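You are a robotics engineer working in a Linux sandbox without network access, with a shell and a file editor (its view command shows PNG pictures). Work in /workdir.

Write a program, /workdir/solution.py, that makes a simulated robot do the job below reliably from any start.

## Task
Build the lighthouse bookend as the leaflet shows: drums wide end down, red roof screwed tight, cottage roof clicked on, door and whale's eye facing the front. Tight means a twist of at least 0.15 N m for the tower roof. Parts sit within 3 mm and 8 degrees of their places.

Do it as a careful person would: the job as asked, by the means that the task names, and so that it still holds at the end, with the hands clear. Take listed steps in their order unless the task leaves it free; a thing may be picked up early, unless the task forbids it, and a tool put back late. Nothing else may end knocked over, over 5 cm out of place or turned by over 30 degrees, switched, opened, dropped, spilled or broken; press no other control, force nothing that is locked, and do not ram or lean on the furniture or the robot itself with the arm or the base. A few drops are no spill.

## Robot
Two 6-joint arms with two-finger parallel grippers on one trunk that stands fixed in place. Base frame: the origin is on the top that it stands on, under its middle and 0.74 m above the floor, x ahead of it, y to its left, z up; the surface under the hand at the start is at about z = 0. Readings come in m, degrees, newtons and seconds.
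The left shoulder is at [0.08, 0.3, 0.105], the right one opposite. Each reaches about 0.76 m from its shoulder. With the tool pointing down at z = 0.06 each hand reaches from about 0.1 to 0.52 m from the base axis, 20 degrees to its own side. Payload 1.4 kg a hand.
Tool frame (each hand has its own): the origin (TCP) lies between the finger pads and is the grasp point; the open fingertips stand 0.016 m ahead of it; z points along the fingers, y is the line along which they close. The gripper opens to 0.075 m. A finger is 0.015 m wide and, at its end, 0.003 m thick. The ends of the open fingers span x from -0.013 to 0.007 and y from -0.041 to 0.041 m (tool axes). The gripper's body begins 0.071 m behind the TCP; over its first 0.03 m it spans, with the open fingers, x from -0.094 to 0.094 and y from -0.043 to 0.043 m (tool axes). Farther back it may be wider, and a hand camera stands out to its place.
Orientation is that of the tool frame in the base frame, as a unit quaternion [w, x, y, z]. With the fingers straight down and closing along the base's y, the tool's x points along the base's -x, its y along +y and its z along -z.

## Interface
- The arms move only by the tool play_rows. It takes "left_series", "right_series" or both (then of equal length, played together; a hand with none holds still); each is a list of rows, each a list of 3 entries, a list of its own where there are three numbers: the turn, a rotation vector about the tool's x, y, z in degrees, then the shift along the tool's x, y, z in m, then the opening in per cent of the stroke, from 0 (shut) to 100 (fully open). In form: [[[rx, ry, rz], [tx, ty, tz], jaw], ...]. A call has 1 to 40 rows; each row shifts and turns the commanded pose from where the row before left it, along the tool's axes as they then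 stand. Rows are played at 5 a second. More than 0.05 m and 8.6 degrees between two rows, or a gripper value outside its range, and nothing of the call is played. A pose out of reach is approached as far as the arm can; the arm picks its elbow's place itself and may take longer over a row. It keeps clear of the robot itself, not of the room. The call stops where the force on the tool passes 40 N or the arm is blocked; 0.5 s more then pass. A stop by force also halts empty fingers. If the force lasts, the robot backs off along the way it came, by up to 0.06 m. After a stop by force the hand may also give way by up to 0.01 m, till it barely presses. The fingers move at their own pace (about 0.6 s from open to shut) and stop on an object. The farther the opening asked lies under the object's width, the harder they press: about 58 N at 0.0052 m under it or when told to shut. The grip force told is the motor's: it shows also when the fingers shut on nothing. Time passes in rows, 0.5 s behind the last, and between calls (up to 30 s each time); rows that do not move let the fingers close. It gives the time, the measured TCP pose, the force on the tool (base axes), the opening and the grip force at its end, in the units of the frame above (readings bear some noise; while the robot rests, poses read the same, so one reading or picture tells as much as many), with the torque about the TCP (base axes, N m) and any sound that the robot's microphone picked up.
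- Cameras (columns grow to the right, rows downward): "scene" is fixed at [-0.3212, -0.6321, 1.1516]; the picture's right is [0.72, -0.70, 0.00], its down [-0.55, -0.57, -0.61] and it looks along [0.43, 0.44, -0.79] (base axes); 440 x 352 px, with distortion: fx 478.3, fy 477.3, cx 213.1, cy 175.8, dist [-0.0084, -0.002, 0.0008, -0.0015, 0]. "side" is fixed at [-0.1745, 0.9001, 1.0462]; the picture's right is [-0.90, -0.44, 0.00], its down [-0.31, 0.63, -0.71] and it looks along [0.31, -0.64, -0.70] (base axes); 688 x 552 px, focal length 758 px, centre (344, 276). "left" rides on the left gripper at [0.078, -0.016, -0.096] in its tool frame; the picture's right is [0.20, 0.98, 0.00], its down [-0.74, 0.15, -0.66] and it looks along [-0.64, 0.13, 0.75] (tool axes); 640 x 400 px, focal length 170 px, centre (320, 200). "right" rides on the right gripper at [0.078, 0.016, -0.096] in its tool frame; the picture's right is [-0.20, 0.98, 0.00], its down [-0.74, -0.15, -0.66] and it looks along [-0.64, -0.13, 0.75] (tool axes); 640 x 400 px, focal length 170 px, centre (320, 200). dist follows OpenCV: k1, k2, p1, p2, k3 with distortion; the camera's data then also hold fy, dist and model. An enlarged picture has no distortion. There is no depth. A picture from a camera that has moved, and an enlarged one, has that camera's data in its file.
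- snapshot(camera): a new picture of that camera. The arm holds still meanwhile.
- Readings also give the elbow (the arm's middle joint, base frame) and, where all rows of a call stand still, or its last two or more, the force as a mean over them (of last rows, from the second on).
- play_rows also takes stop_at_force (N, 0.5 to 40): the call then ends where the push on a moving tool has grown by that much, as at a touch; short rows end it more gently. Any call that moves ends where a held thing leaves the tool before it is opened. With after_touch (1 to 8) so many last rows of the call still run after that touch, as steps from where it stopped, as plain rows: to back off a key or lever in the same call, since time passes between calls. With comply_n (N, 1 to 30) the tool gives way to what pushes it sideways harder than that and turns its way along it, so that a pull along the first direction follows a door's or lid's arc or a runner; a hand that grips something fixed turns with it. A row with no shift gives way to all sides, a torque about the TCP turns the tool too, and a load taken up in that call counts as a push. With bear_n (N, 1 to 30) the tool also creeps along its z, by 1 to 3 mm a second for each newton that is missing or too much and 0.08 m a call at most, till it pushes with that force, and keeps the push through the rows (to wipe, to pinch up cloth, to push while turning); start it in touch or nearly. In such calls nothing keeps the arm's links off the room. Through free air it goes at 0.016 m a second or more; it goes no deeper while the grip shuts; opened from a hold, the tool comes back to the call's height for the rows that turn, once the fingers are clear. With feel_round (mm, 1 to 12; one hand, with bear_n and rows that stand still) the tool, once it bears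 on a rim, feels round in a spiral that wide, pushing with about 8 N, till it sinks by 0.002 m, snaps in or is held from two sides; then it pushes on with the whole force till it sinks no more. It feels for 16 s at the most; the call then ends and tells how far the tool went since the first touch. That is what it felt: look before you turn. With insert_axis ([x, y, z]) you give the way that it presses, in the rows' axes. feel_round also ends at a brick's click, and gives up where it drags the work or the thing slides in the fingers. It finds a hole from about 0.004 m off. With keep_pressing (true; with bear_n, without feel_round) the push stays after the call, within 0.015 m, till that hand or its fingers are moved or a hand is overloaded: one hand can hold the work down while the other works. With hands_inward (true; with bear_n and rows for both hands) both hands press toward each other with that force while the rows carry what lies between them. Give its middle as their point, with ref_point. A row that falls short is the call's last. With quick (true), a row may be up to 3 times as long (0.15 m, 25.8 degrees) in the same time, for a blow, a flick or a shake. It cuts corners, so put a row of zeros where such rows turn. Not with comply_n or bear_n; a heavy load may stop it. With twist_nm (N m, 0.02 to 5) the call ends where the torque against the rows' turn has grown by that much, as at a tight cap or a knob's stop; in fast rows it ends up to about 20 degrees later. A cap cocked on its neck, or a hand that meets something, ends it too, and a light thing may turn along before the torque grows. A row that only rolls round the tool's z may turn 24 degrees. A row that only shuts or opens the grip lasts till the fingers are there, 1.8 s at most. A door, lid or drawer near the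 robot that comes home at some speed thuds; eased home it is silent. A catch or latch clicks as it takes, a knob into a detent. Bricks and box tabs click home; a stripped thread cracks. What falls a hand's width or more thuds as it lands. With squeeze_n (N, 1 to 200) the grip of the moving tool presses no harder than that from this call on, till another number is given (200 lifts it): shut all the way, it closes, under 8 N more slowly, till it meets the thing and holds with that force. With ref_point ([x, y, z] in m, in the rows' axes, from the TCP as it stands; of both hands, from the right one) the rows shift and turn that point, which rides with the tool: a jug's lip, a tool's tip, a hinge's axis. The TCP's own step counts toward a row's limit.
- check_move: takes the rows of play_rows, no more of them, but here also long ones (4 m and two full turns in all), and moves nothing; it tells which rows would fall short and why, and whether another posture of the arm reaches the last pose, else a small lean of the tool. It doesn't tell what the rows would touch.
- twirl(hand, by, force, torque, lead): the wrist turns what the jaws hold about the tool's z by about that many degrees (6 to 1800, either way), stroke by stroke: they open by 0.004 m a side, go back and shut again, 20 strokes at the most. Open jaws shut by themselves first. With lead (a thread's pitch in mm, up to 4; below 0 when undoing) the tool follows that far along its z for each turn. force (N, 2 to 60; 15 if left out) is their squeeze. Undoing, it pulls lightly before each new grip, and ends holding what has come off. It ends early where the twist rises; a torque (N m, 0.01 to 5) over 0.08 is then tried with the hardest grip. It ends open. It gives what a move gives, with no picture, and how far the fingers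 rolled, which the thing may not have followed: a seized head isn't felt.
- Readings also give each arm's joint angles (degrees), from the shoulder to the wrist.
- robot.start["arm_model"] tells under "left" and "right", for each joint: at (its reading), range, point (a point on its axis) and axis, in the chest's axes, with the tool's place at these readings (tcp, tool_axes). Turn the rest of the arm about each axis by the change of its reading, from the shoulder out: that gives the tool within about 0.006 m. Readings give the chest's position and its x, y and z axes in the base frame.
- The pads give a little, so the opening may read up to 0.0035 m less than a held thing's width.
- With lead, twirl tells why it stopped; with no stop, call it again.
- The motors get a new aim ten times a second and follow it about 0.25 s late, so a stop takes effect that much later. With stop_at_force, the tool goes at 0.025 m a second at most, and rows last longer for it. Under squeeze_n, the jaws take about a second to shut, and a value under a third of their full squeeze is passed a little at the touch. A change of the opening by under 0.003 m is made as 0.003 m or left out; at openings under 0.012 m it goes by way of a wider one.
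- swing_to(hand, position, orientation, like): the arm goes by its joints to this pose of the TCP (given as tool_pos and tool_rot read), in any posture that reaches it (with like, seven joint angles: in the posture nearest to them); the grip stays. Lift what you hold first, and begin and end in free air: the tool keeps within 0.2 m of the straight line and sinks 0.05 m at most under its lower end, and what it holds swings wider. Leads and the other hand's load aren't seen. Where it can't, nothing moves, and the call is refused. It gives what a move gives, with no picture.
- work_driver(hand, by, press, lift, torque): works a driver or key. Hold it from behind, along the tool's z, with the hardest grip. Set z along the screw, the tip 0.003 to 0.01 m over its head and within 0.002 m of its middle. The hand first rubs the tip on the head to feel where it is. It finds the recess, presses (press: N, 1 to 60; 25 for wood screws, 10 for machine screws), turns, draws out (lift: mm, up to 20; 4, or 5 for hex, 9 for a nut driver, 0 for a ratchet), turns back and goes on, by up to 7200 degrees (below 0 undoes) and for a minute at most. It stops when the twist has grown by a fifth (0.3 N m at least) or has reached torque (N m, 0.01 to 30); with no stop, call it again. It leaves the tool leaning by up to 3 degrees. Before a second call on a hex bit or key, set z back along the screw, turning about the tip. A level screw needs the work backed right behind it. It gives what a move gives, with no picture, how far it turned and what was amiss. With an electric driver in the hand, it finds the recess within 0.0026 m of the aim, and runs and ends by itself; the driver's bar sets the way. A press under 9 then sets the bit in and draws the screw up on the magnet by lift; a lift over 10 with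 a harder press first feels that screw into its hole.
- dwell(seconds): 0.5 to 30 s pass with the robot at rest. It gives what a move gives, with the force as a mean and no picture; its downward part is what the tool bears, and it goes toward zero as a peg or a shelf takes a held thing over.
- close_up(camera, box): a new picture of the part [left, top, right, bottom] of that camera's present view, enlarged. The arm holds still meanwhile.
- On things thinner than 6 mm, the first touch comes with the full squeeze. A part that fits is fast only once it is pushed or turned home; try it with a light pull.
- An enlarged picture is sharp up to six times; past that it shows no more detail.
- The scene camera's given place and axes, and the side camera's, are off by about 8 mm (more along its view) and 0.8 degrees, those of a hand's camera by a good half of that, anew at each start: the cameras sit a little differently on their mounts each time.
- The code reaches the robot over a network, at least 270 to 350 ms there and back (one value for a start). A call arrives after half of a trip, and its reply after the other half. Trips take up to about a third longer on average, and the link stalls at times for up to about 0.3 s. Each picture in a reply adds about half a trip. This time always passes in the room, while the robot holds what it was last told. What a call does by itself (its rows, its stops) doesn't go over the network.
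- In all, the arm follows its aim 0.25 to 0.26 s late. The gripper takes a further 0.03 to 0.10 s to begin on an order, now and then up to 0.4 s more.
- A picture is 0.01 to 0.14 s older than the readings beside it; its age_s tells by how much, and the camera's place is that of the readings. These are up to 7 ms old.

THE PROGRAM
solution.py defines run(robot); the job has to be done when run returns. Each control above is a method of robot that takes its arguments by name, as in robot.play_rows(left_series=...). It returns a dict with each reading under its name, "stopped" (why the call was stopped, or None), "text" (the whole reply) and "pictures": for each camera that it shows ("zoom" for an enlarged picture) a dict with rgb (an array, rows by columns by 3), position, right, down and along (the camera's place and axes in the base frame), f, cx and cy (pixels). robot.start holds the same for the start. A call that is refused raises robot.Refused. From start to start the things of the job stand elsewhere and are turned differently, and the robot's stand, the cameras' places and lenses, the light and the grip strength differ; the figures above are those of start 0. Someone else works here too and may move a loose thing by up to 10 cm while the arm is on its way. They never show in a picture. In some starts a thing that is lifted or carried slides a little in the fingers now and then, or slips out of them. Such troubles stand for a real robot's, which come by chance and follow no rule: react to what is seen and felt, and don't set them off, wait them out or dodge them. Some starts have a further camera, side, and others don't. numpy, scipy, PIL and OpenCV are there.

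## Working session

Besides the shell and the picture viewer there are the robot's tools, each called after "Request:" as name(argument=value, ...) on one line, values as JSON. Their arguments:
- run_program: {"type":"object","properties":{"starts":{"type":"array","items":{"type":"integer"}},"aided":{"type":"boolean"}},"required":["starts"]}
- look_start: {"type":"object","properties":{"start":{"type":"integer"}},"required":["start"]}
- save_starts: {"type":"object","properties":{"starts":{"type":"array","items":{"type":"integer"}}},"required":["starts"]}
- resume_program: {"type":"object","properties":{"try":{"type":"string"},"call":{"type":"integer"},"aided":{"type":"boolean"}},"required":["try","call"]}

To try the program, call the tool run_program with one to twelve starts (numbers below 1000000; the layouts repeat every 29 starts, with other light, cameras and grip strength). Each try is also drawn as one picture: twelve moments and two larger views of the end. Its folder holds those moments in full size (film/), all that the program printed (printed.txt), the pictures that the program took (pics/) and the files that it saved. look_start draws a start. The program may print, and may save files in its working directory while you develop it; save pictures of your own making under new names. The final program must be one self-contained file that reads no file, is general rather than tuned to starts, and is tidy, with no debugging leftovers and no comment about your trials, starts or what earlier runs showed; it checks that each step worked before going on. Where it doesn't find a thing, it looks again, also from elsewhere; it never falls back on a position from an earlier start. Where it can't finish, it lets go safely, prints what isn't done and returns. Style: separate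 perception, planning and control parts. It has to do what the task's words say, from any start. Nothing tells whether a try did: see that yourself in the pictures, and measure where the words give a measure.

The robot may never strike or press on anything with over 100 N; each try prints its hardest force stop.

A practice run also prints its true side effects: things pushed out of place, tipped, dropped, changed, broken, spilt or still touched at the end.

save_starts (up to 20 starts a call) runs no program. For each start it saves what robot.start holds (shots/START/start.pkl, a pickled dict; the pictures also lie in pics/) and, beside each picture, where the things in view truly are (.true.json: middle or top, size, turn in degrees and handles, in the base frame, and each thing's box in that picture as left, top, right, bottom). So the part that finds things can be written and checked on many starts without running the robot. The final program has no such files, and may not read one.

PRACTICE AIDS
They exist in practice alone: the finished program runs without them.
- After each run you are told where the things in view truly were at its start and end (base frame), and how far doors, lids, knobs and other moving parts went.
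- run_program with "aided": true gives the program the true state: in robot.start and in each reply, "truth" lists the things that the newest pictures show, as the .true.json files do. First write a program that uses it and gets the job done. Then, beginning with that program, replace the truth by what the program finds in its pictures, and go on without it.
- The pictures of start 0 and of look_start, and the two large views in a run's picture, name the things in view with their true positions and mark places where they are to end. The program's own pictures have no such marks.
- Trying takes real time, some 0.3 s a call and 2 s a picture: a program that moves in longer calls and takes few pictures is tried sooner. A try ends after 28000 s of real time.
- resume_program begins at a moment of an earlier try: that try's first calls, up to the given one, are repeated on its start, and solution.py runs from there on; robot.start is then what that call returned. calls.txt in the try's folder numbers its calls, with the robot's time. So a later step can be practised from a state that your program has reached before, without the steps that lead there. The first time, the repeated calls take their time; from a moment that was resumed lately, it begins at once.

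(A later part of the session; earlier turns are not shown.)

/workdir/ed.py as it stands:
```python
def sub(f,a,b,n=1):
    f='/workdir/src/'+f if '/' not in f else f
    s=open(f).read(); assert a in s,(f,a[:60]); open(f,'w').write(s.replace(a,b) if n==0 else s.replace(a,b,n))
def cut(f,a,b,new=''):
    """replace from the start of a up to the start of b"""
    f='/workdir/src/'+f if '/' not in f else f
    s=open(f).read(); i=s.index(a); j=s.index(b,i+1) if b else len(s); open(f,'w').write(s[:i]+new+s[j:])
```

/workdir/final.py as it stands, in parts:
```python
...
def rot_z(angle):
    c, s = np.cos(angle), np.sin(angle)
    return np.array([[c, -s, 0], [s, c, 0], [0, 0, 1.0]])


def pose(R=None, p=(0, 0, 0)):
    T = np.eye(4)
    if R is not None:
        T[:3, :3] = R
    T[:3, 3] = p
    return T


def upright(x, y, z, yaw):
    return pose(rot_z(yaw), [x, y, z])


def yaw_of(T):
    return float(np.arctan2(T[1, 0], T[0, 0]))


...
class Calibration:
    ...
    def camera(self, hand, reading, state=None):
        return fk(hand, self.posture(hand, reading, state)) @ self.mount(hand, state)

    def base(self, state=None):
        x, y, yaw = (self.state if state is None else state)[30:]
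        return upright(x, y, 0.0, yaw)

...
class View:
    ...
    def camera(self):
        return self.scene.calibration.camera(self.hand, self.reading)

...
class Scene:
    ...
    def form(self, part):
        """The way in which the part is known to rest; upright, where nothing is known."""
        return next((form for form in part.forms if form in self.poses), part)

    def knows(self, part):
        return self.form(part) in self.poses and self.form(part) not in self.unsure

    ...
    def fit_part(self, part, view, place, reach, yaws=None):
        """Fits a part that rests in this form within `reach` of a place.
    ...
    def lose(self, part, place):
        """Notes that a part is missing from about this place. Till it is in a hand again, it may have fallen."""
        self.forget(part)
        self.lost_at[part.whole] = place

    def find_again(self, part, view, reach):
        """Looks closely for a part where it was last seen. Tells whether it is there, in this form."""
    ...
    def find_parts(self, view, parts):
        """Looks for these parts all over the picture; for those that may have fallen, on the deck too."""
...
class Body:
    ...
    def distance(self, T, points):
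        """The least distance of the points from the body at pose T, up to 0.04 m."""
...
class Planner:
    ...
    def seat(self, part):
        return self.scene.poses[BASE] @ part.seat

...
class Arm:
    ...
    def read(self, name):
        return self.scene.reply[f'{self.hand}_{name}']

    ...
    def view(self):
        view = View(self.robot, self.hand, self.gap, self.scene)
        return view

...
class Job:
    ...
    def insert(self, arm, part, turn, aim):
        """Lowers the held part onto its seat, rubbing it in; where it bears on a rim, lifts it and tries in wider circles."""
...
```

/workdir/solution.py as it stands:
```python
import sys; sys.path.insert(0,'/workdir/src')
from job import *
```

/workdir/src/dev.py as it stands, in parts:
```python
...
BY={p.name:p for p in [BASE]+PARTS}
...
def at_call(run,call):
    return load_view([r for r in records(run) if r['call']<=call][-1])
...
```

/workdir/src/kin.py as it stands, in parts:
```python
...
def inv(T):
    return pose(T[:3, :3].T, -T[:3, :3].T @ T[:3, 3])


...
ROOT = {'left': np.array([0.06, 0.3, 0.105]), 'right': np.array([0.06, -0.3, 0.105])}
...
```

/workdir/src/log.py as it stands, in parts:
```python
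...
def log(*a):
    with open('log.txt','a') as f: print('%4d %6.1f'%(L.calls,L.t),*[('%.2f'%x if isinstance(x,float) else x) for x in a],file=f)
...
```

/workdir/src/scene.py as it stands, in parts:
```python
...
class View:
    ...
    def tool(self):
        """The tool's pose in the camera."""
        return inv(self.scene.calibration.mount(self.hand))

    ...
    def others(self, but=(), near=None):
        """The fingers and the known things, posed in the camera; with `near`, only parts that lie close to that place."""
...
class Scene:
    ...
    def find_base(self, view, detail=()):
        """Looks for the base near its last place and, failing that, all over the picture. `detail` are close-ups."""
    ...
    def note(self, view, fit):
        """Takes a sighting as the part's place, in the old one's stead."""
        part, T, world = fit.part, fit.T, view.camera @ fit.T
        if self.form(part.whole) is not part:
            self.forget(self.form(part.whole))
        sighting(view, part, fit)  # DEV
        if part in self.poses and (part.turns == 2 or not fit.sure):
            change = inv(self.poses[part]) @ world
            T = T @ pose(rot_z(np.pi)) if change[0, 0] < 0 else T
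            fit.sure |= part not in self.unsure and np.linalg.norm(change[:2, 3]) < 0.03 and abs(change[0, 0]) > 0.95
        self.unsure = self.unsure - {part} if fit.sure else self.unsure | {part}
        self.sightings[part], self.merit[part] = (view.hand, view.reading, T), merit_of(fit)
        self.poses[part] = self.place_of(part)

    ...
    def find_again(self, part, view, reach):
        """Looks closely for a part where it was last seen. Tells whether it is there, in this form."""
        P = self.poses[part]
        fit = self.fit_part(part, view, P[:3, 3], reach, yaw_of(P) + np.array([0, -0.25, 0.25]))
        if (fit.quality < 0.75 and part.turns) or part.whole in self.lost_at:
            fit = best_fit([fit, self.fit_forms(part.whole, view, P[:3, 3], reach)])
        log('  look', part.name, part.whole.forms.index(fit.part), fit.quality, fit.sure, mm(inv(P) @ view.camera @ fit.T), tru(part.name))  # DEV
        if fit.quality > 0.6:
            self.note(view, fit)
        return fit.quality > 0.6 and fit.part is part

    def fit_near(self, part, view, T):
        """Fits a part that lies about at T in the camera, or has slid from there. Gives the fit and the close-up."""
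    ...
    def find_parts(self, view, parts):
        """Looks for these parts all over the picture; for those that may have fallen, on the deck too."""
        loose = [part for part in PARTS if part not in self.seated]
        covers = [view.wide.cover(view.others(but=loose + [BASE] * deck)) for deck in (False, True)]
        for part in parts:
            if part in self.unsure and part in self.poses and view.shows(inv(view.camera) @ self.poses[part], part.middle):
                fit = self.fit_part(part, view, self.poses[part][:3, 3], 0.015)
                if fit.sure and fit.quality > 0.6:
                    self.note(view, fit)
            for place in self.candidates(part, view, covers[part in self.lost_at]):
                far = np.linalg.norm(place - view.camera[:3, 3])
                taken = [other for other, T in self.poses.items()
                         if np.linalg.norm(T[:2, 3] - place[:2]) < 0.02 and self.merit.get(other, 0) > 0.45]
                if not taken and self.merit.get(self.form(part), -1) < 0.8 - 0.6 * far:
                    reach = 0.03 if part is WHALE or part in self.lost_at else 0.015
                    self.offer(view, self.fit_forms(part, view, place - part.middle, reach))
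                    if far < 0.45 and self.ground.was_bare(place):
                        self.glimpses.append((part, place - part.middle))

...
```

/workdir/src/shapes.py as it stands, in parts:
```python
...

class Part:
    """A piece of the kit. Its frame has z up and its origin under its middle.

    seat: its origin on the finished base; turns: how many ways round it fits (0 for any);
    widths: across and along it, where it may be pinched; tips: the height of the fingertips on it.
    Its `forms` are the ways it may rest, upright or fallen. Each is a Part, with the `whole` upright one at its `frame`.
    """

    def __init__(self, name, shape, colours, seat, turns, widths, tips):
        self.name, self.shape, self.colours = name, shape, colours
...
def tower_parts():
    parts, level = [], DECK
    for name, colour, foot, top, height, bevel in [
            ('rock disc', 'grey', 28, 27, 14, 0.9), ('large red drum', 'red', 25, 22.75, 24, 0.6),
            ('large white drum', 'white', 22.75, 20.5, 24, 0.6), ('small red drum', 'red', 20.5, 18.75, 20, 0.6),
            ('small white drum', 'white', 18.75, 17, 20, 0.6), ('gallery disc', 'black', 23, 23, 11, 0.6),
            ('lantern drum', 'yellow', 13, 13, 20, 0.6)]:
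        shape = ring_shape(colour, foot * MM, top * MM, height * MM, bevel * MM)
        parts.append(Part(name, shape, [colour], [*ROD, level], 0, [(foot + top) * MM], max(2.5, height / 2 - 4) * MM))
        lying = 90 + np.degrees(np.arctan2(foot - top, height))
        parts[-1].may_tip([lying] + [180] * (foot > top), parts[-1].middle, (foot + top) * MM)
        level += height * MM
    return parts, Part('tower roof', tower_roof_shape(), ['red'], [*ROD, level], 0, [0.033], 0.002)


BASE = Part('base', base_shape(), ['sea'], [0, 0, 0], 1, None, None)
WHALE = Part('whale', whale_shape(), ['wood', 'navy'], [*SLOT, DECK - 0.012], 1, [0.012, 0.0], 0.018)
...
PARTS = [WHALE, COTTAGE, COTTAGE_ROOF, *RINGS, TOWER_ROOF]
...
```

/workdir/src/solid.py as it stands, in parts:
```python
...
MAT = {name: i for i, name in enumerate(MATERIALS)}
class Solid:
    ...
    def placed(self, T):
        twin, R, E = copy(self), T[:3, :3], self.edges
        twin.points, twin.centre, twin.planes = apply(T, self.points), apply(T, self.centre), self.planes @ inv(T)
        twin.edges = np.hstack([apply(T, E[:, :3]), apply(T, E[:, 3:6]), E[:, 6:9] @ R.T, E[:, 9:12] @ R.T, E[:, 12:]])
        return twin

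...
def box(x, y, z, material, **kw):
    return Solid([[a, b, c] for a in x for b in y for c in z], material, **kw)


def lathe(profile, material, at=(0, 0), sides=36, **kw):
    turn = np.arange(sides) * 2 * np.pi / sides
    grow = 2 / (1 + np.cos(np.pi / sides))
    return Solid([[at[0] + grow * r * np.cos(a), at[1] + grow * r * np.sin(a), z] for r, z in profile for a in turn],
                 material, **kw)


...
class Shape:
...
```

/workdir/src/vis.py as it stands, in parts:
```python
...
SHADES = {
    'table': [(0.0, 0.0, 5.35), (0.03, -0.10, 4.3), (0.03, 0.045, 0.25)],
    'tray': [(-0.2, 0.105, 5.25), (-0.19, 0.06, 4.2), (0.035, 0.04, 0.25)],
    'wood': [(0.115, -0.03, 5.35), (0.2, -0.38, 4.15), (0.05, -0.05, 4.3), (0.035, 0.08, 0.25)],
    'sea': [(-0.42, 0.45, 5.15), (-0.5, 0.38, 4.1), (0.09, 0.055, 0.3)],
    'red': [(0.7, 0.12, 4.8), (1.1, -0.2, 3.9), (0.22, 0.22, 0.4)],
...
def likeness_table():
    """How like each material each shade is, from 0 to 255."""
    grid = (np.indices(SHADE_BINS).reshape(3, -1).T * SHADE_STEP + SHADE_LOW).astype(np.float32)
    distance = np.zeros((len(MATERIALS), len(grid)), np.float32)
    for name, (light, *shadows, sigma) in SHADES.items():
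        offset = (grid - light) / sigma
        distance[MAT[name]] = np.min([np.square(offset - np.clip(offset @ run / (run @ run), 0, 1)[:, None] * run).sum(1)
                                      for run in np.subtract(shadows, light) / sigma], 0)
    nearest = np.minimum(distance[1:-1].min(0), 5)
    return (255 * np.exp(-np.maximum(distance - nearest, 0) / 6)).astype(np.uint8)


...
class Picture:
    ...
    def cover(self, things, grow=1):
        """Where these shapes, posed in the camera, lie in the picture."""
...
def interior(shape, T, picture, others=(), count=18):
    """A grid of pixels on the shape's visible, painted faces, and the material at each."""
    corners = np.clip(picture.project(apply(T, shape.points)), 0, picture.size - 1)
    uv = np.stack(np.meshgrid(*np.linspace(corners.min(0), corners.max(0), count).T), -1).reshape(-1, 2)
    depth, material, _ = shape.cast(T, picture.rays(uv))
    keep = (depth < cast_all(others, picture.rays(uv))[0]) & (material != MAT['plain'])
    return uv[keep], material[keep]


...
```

View /tmp/m.png

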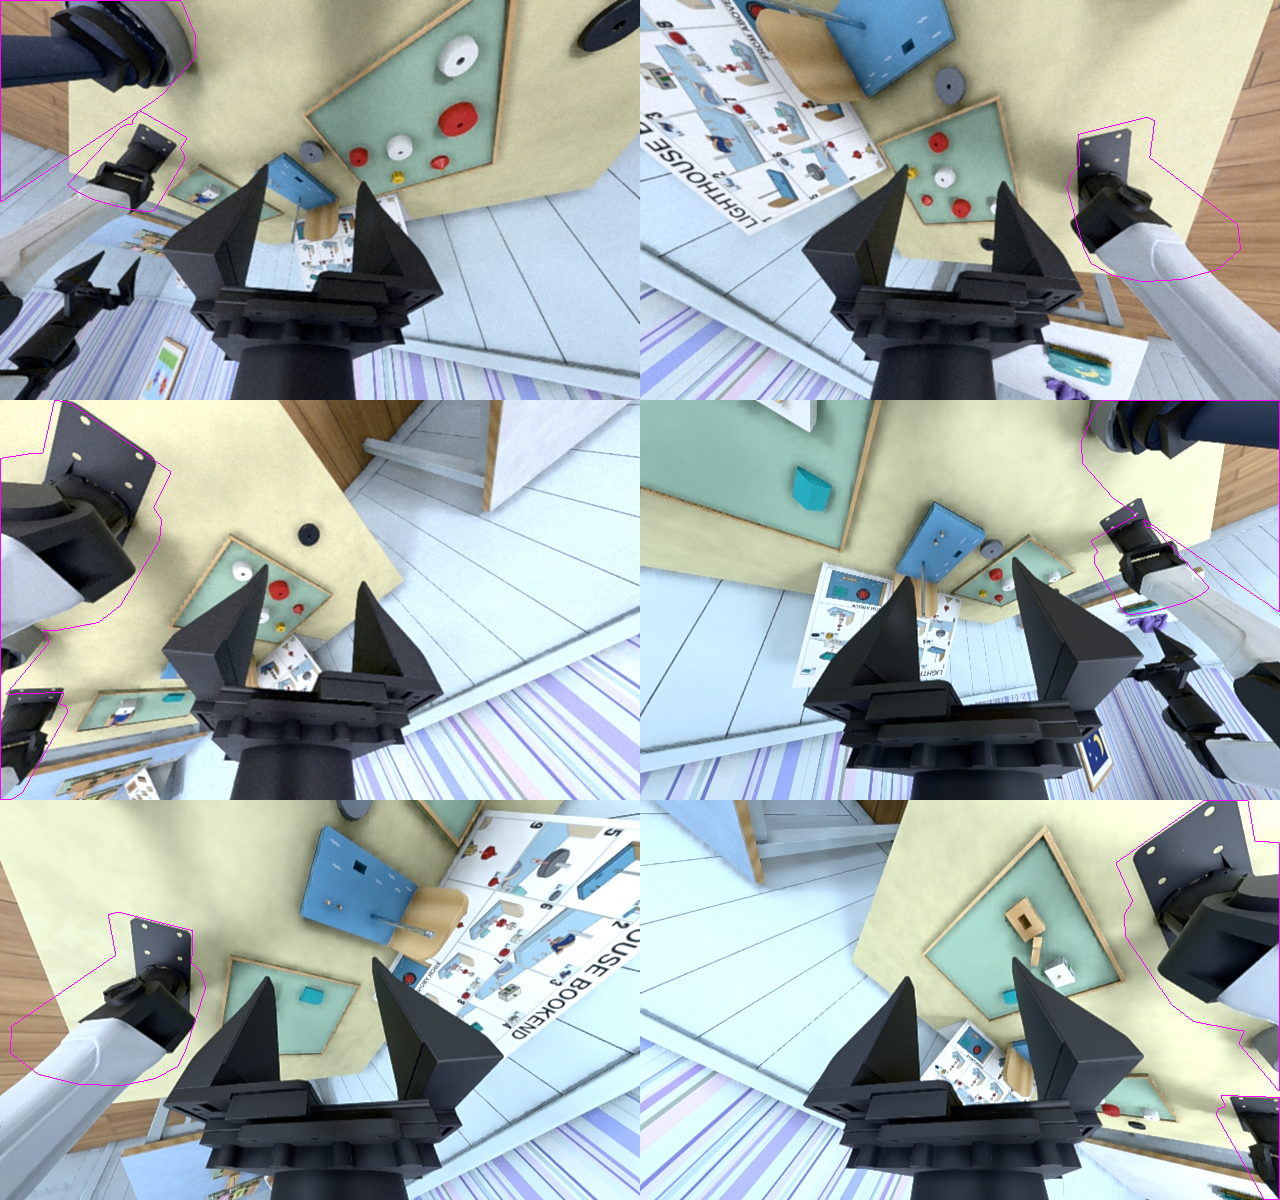

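```bash
cd /workdir && cp -r src /tmp/src_bak11b && (timeout 280 python t_surv2.py 051 056 064 > /tmp/before.txt 2>&1); python - <<'EOF'
from ed import *
sub('solid.py',"""             'plain']""","""             'gloss', 'plain']""")
sub('vis.py','''    """How like each material each shade is, from 0 to 255."""''','''    """How like each material each shade is, from 0 to 255. Gloss is black that shines grey against the light."""''')
sub('vis.py','''    nearest = np.minimum(distance[1:-1].min(0), 5)
    return (255 * np.exp(-np.maximum(distance - nearest, 0) / 6)).astype(np.uint8)
''','''    nearest = np.minimum(distance[[MAT[name] for name in SHADES]].min(0), 5)
    table = 255 * np.exp(-np.maximum(distance - nearest, 0) / 6)
    table[MAT['gloss']] = np.maximum(table[MAT['black']], 0.7 * table[MAT['grey']])
    return table.astype(np.uint8)
''')
sub('shapes.py',"('gallery disc', 'black',","('gallery disc', 'gloss',")
sub('shapes.py','''class Part:
''','''def trunk_shape():
    """What stands fixed of the robot: the foot of its post, and each arm's turntable on its plate."""
    plate = box((-0.038, 0.038), (-0.1, 0.1), (0, 0.02), 'black')
    turntable = lathe([(0.05, 0), (0.05, 0.13)], 'black', sides=12)
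    mounts = [solid.placed(upright(x, y, 0, 0)) for x, y, _ in ROOT.values() for solid in (plate, turntable)]
    return Shape([lathe([(0.055, 0), (0.055, 0.09)], 'black', sides=12), *mounts])


class Part:
''')
sub('shapes.py','''BASE = Part('base',''','''TRUNK = trunk_shape()
BASE = Part('base',''')
sub('scene.py','''        loose = [part for part in PARTS if part not in self.seated]
        covers = [view.wide.cover(view.others(but=loose + [BASE] * deck)) for deck in (False, True)]
''','''        loose, trunk = [part for part in PARTS if part not in self.seated], [(TRUNK, inv(view.camera))]
        covers = [view.wide.cover(view.others(but=loose + [BASE] * deck) + trunk) for deck in (False, True)]
''')
EOF
(timeout 280 python t_surv2.py 051 056 064 > /tmp/after.txt 2>&1); wc -l /tmp/before.txt /tmp/after.txt; grep -c '!!\|MISSING' /tmp/before.txt /tmp/after.txt; paste <(awk '{print $1,$2,$7,$12}' /tmp/before.txt) <(awk '{print $2,$7,$12}' /tmp/after.txt);  grep '!!\|MISSING' /tmp/before.txt /tmp/after.txt
```

```text
  24 /tmp/before.txt
  24 /tmp/after.txt
  48 total
/tmp/before.txt:0
/tmp/after.txt:0
051_start100 106z 2(.73) 2(.56)	93z 2(.73) 2(.56)
051_start101 84z 7(.66) 2(.53)	71z 7(.66) 2(.53)
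051_start102 93z 1(.69) 4(.54)	85z 1(.69) 4(.54)
051_start80 74z 3(.64) 8(.51)	64z 3(.64) 8(.51)
051_start90 86z 6(.77) 10(.47)	80z 6(.77) 10(.47)
051_start94 68z 2(.69) 2(.53)	63z 2(.69) 2(.53)
051_start95 109z 3(.73) 8(.46)	95z 3(.73) 8(.46)
051_start96 69z 1(.72) 4(.58)	67z 1(.72) 4(.58)
051_start97 66z 5(.65) 8(.47)	52z 5(.65) 8(.48)
051_start99 84z 2(.71) 2(.53)	73z 2(.71) 2(.53)
056_start109 75z 1(.65) 1(.50)	67z 1(.65) 1(.50)
056_start110 65z 1(.71) 4(.50)	58z 1(.71) 4(.50)
056_start111 116z 3(.62) 3(.41)	108z 3(.62) 3(.40)
056_start112 62z 3(.71) 4(.54)	56z 3(.71) 4(.54)
056_start113 88z 2(.66) 2(.56)	75z 2(.66) 2(.56)
056_start114 66z 3(.66) 2(.55)	57z 3(.66) 2(.55)
064_start1161 92z 4(.47) 3(.52)	74z 4(.47) 3(.52)
064_start2007 127z 3(.60) 7(.51)	117z 3(.60) 7(.51)
064_start2018 95z 3(.48) 1(.52)	83z 3(.48) 1(.52)
064_start2021 92z 9(.63) 2(.47)	81z 9(.63) 2(.47)
064_start2064 99z 3(.65) 5(.46)	89z 3(.65) 5(.46)
064_start2087 59z 2(.54) 4(.57)	51z 2(.54) 4(.57)
064_start2092 95z 2(.54) 1(.54)	79z 2(.54) 1(.52)
064_start2099 67z 2(.69) 5(.50)	50z 2(.69) 5(.49)
```

```bash
cd /workdir && cat > /tmp/a.py <<'EOF'
import sys; sys.path.insert(0,'src')
from dev import *
G=BY['gallery disc']
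for run,call in (('064_start2007',557),('056_start114',573),('056_start114',587)):
    v,sc=at_call(run,call); P=sc.poses[G]
    f=sc.fit_part(G,v,P[:3,3],0.035)
    print(run,P[:3,3],(v.camera@f.T)[:3,3],'q %.2f found %.2f colour %.2f'%(f.quality,f.found,f.colour))
for call in (557,569,580,591,603):
    v,sc=at_call('064_start2007',call); sc.lose(G,np.zeros(3)); sc.find_parts(v,[G]); f=sc.form(G); print(call,f in sc.poses and sc.poses[f][:3,3],sc.knows(G),len(sc.glimpses))
EOF
python /tmp/a.py; timeout 500 python t_surv2.py 011 048 052 > /tmp/after2.txt 2>&1; wc -l /tmp/after2.txt; grep '!!\|MISSING\|Error' /tmp/after2.txt
```

```text
064_start2007 [0.33 0.45 0.  ] [ 0.31  0.46 -0.  ] q 0.77 found 0.77 colour 0.75
056_start114 [0.15 0.71 0.  ] [0.14 0.71 0.  ] q 0.82 found 0.82 colour 0.73
056_start114 [0.15 0.71 0.  ] [0.15 0.71 0.  ] q 0.82 found 0.82 colour 0.76
557 [ 0.31  0.46 -0.  ] True 1
569 [0.33 0.45 0.  ] False 1
580 [0.32 0.45 0.  ] True 1
591 [0.32 0.45 0.  ] False 1
603 [0.32 0.46 0.  ] True 1
25 /tmp/after2.txt
011_start32 56z 15s 15/-179°(.71)!! 5/1°(.75) 6/2°(.71) 5(.65) 13(.58) 11(.61) 6(.60) 13(.50) 12(.52) 12(.59) 13(.64)
048_start89 85z 18s 8/-1°(.74) 5/-1°(.81) 4/-1°(.75) 5(.67) 9(.62) large white drum MISSING 10(.55) 15(.39) 4(.54) 9(.51) 10(.66)
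```

```bash
cd /workdir && for b in src_bak11 src_bak11b; do sed "s#sys.path.insert(0,'src')#sys.path.insert(0,'/tmp/$b')#" t_surv2.py > /tmp/ts.py; python /tmp/ts.py 011_start32 048_start89; done; grep " found " runs/048_start89/log.txt; grep -h " found " runs/0[456]*/log.txt | grep -c "0\. "
```

```text
011_start32 68z 15s 4/1°(.80) 5/1°(.76) 6/2°(.71) 5(.64) 13(.58) 11(.61) 6(.60) 13(.51) 12(.51) 7(.53) 13(.64)
048_start89 93z 21s 6/-0°(.74) 4/-0°(.81) 1/-0°(.75) 6(.66) 9(.62) large white drum MISSING 11(.55) 19(.40) 2(.53) 9(.55) 10(.66)
011_start32 68z 15s 15/-179°(.71)!! 5/1°(.75) 6/2°(.71) 5(.65) 13(.58) 11(.61) 6(.60) 13(.50) 12(.52) 12(.59) 13(.64)
048_start89 89z 19s 8/-1°(.74) 5/-1°(.81) 4/-1°(.75) 5(.67) 9(.62) large white drum MISSING 10(.55) 15(.39) 4(.54) 9(.51) 10(.66)
 114  121.7 found [0.74 0.81 0.75 0.71 0.65 0.52 0.64 0.55 0.53 0.55 0.69] 0
1
```

```bash
cd /workdir && cat > t_flip.py <<'EOF'
"""close looks at the whale, begun from the right and from the wrong way round"""
import sys; sys.path.insert(0,'src')
from dev import *
import multiprocessing as mp
def one(a):
    run,call=a; o=[]
    for flip in (0,1):
        v,sc=at_call(run,call)
        if WHALE not in sc.poses: return ''
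        P=sc.poses[WHALE]
        if flip: sc.poses[WHALE]=P@upright(0.01,0,0,np.pi)
        ok=sc.find_again(WHALE,v,0.035)
        o.append('%s q%.2f %4d°%s'%(ok,sc.merit.get(WHALE,0)+0.6*np.linalg.norm(sc.sightings[WHALE][2][:3,3]) if ok else 0,np.degrees(yaw_of(inv(P)@sc.poses[WHALE])),'?'*(WHALE in sc.unsure)))
    return '%s %s | %s'%(run[9:],*o)
jobs=[]
for d in sorted(glob.glob('runs/0*')):
    run=os.path.basename(d)
    if run[:3] in('048','051','056','064'):
        jobs+=[(run,int(l.split()[0])) for l in open(d+'/log.txt') if 'look whale' in l][:1]
with mp.Pool(2) as p: print('\n'.join(p.map(one,jobs)))
EOF
python t_flip.py; grep -h "look whale" runs/0{48,51,56,64}*/log.txt | awk '{print $6}' | sort | tr '\n' ' '
```

```text
80 True q0.95    0° | True q0.92    0°
88 True q0.91    1° | True q0.97    1°
89 True q0.93    0° | True q0.91    0°
90 True q0.88    0° | True q0.97    0°
91 True q0.92    0° | True q0.89 -179°
92 True q0.95    0° | True q0.93    0°
93 True q0.92    0° | False q0.00  180°
98 True q0.90    0° | True q0.91    0°
100 True q0.91    0° | True q0.99    0°
101 True q0.96    0° | True q0.97    0°
102 True q0.99    1° | True q1.00    1°
80 True q0.92    0° | True q0.92    0°
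90 True q0.80    0° | True q0.75 -179°
94 True q0.88    0° | True q0.90    0°
95 True q0.99    0° | True q1.00    0°
96 True q0.91    0° | True q0.90    0°
97 True q0.93    0° | True q0.88    0°
99 True q0.95    0° | True q0.94    0°
109 True q0.96    0° | True q0.97    0°
110 True q0.94    0° | True q0.94    0°
111 True q0.89    0° | True q0.89    0°
112 True q0.92    0° | True q0.93    0°
113 True q0.95    0° | True q0.94    0°
114 True q0.90    1° | True q0.86    0°
1161 True q0.77    1° | False q0.00  180°
2007 True q0.92    0° | False q0.00  180°
2018 True q0.92    0° | True q0.92    0°
2021 True q0.99    0° | True q0.90    0°
2064 True q0.92    0° | True q0.90    0°
2087 True q0.93    0° | True q0.94    0°
2092 True q0.92    0° | True q0.77 -179°
2099 True q0.86    0° | True q0.85    0°
0.64 0.68 0.71 0.74 0.76 0.77 0.77 0.77 0.80 0.82 0.84 0.84 0.84 0.85 0.85 0.85 0.85 0.86 0.86 0.86 0.86 0.86 0.86 0.87 0.87 0.87 0.87 0.87 0.88 0.88 0.88 0.88 0.88 0.88 0.88 0.89 0.89 0.89 0.89 0.89 0.89 0.89 0.89 0.90 0.90 0.90 0.90 0.90 0.90 0.90 0.90 0.90 0.90 0.90 0.91 0.91 0.91 0.91 0.91 0.91 0.91 0.91 0.91 0.91 0.91 0.92 0.92 0.92 0.92 0.92 0.92 0.92 0.92 0.92 0.92 0.92 0.92 0.92 0.93 0.93 0.93 0.93 0.93 0.93 0.94 0.94 0.94 0.94 0.94 0.94 0.94 0.95 0.95 0.95 0.95 0.95 0.95 0.95 0.95 0.95 0.95 0.95 0.95 0.95 0.95 0.96 0.96 0.96 0.96 0.96 0.96 0.96 0.96 0.96 0.96 0.97 0.97 0.97 0.97 0.97 0.97 0.97 0.97 0.98 0.98 0.98 0.98 0.98 0.99 0.99 0.99 0.99 0.99 0.99 
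```

```bash
cd /workdir && python - <<'EOF'
from ed import *
sub('scene.py','''        part, T, world = fit.part, fit.T, view.camera @ fit.T
''','''        part, T = fit.part, fit.T
''')
sub('scene.py','''            change = inv(self.poses[part]) @ world
            T = T @ pose(rot_z(np.pi)) if change[0, 0] < 0 else T
            fit.sure |= part not in self.unsure and np.linalg.norm(change[:2, 3]) < 0.03 and abs(change[0, 0]) > 0.95
''','''            back = inv(self.poses[part]) @ view.camera
            if part is not WHALE and (back @ T)[0, 0] < 0:
                T = T @ pose(rot_z(np.pi))
            change = back @ T
            fit.sure |= part not in self.unsure and np.linalg.norm(change[:2, 3]) < 0.03 and change[0, 0] > 0.95
''')
EOF
python t_flip.py | grep '?\|17\|18\|False'; cat > /tmp/a.py <<'EOF'
import sys; sys.path.insert(0,'src')
from dev import *
import multiprocessing as mp
def one(run):
    L=open(f'runs/{run}/log.txt').read().split('\n'); o=[]
    c=[int(l.split()[0]) for l in L if 'near whale' in l][0]
    for flip in (0,1):
        v,sc=at_call(run,c)
        if v.hand not in sc.held: return ''
        p,g=sc.held[v.hand]; f,_=sc.fit_near(WHALE,v,v.tool@g@(upright(0,0,0,np.pi) if flip else np.eye(4))); o.append(f.match)
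    c=[int(l.split()[0]) for l in L if 'SEAT whale' in l][-1]
    for flip in (0,1):
        v,sc=at_call(run,c); sc.find_base(v)
        f,_=sc.fit_near(WHALE,v,v.base@WHALE.seat@(upright(0,0,0,np.pi) if flip else np.eye(4))); o.append(f.quality)
    return o
runs=[os.path.basename(d) for d in sorted(glob.glob('runs/0*')) if os.path.basename(d)[:3] in('048','051','056','064')]
with mp.Pool(2) as p: A=np.array([x for x in p.map(one,runs) if x])
print(np.sort(A,0).T)
EOF
python /tmp/a.py
```

```text
91 True q0.92    0° | True q0.89 -179°
93 True q0.92    0° | False q0.00  180°
90 True q0.80    0° | True q0.45    0°?
1161 True q0.77    1° | False q0.00  180°
2007 True q0.92    0° | False q0.00  180°
2018 True q0.92    0° | True q0.92    0°
2092 True q0.92    0° | True q0.77 -179°multiprocessing.pool.RemoteTraceback: 
"""
Traceback (most recent call last):
  File "/tmp/a.py", line 11, in one
    c=[int(l.split()[0]) for l in L if 'SEAT whale' in l][-1]
      ~~~~~~~~~~~~~~~~~~~~~~~~~~~~~~~~~~~~~~~~~~~~~~~~~~~^^^^
IndexError: list index out of range
"""

The above exception was the direct cause of the following exception:

Traceback (most recent call last):
  File "/tmp/a.py", line 17, in <module>
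    with mp.Pool(2) as p: A=np.array([x for x in p.map(one,runs) if x])
                                                 ~~~~~^^^^^^^^^^
IndexError: list index out of range
```

```bash
cd /workdir && sed -i "s/    c=\[int(l.split()\[0\]) for l in L if 'near whale' in l\]\[0\]/    if not any('SEAT whale' in l for l in L): return ''\n&/" /tmp/a.py && python /tmp/a.py; cp src/scene.py /tmp/scene_x.py; python - <<'EOF'
from ed import *
sub('scene.py','''        P = self.poses[part]
        fit = self.fit_part(part, view, P[:3, 3], reach, yaw_of(P) + np.array([0, -0.25, 0.25]))
''','''        P, turns = self.poses[part], np.array([0, -0.25, 0.25] + [np.pi] * (part is WHALE))
        fit = self.fit_part(part, view, P[:3, 3], reach, yaw_of(P) + turns)
''')
EOF
python t_flip.py | grep '?\|17\|18.°\|False'
```

```text
[[0.8  0.82 0.82 0.84 0.84 0.84 0.86 0.87 0.88 0.88 0.88 0.89 0.89 0.9  0.91 0.91 0.91 0.91 0.92 0.92 0.92 0.92 0.92 0.93 0.93 0.93 0.94 0.94 0.96 0.96 0.99]
 [0.4  0.44 0.47 0.47 0.48 0.48 0.51 0.51 0.52 0.54 0.58 0.58 0.59 0.59 0.59 0.59 0.6  0.61 0.63 0.64 0.64 0.64 0.66 0.66 0.67 0.67 0.67 0.67 0.67 0.68 0.68]
 [0.79 0.84 0.86 0.9  0.9  0.91 0.93 0.93 0.94 0.94 0.95 0.95 0.95 0.97 0.97 0.97 0.97 0.97 0.97 0.98 0.98 0.98 0.98 0.99 0.99 1.   1.   1.   1.   1.   1.  ]
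 [0.1  0.12 0.12 0.14 0.16 0.16 0.19 0.2  0.22 0.23 0.28 0.29 0.34 0.36 0.37 0.38 0.4  0.4  0.42 0.42 0.44 0.44 0.44 0.44 0.46 0.5  0.5  0.51 0.52 0.54 0.59]]
90 True q0.80    0° | True q0.45    0°?
1161 True q0.77    1° | True q0.48    1°?
2099 True q0.86    0° | True q0.55    0°?
```

```bash
cd /workdir && python build.py && python /tmp/dead.py && cp solution.py tmp/solution_065.py && md5sum solution.py
```

```text
2467 lines; longest 126
dups []
unused ['__init__']
attrs never read set()
93307d98ddaee2ad5422cfc5d2f4e64c  solution.py
```

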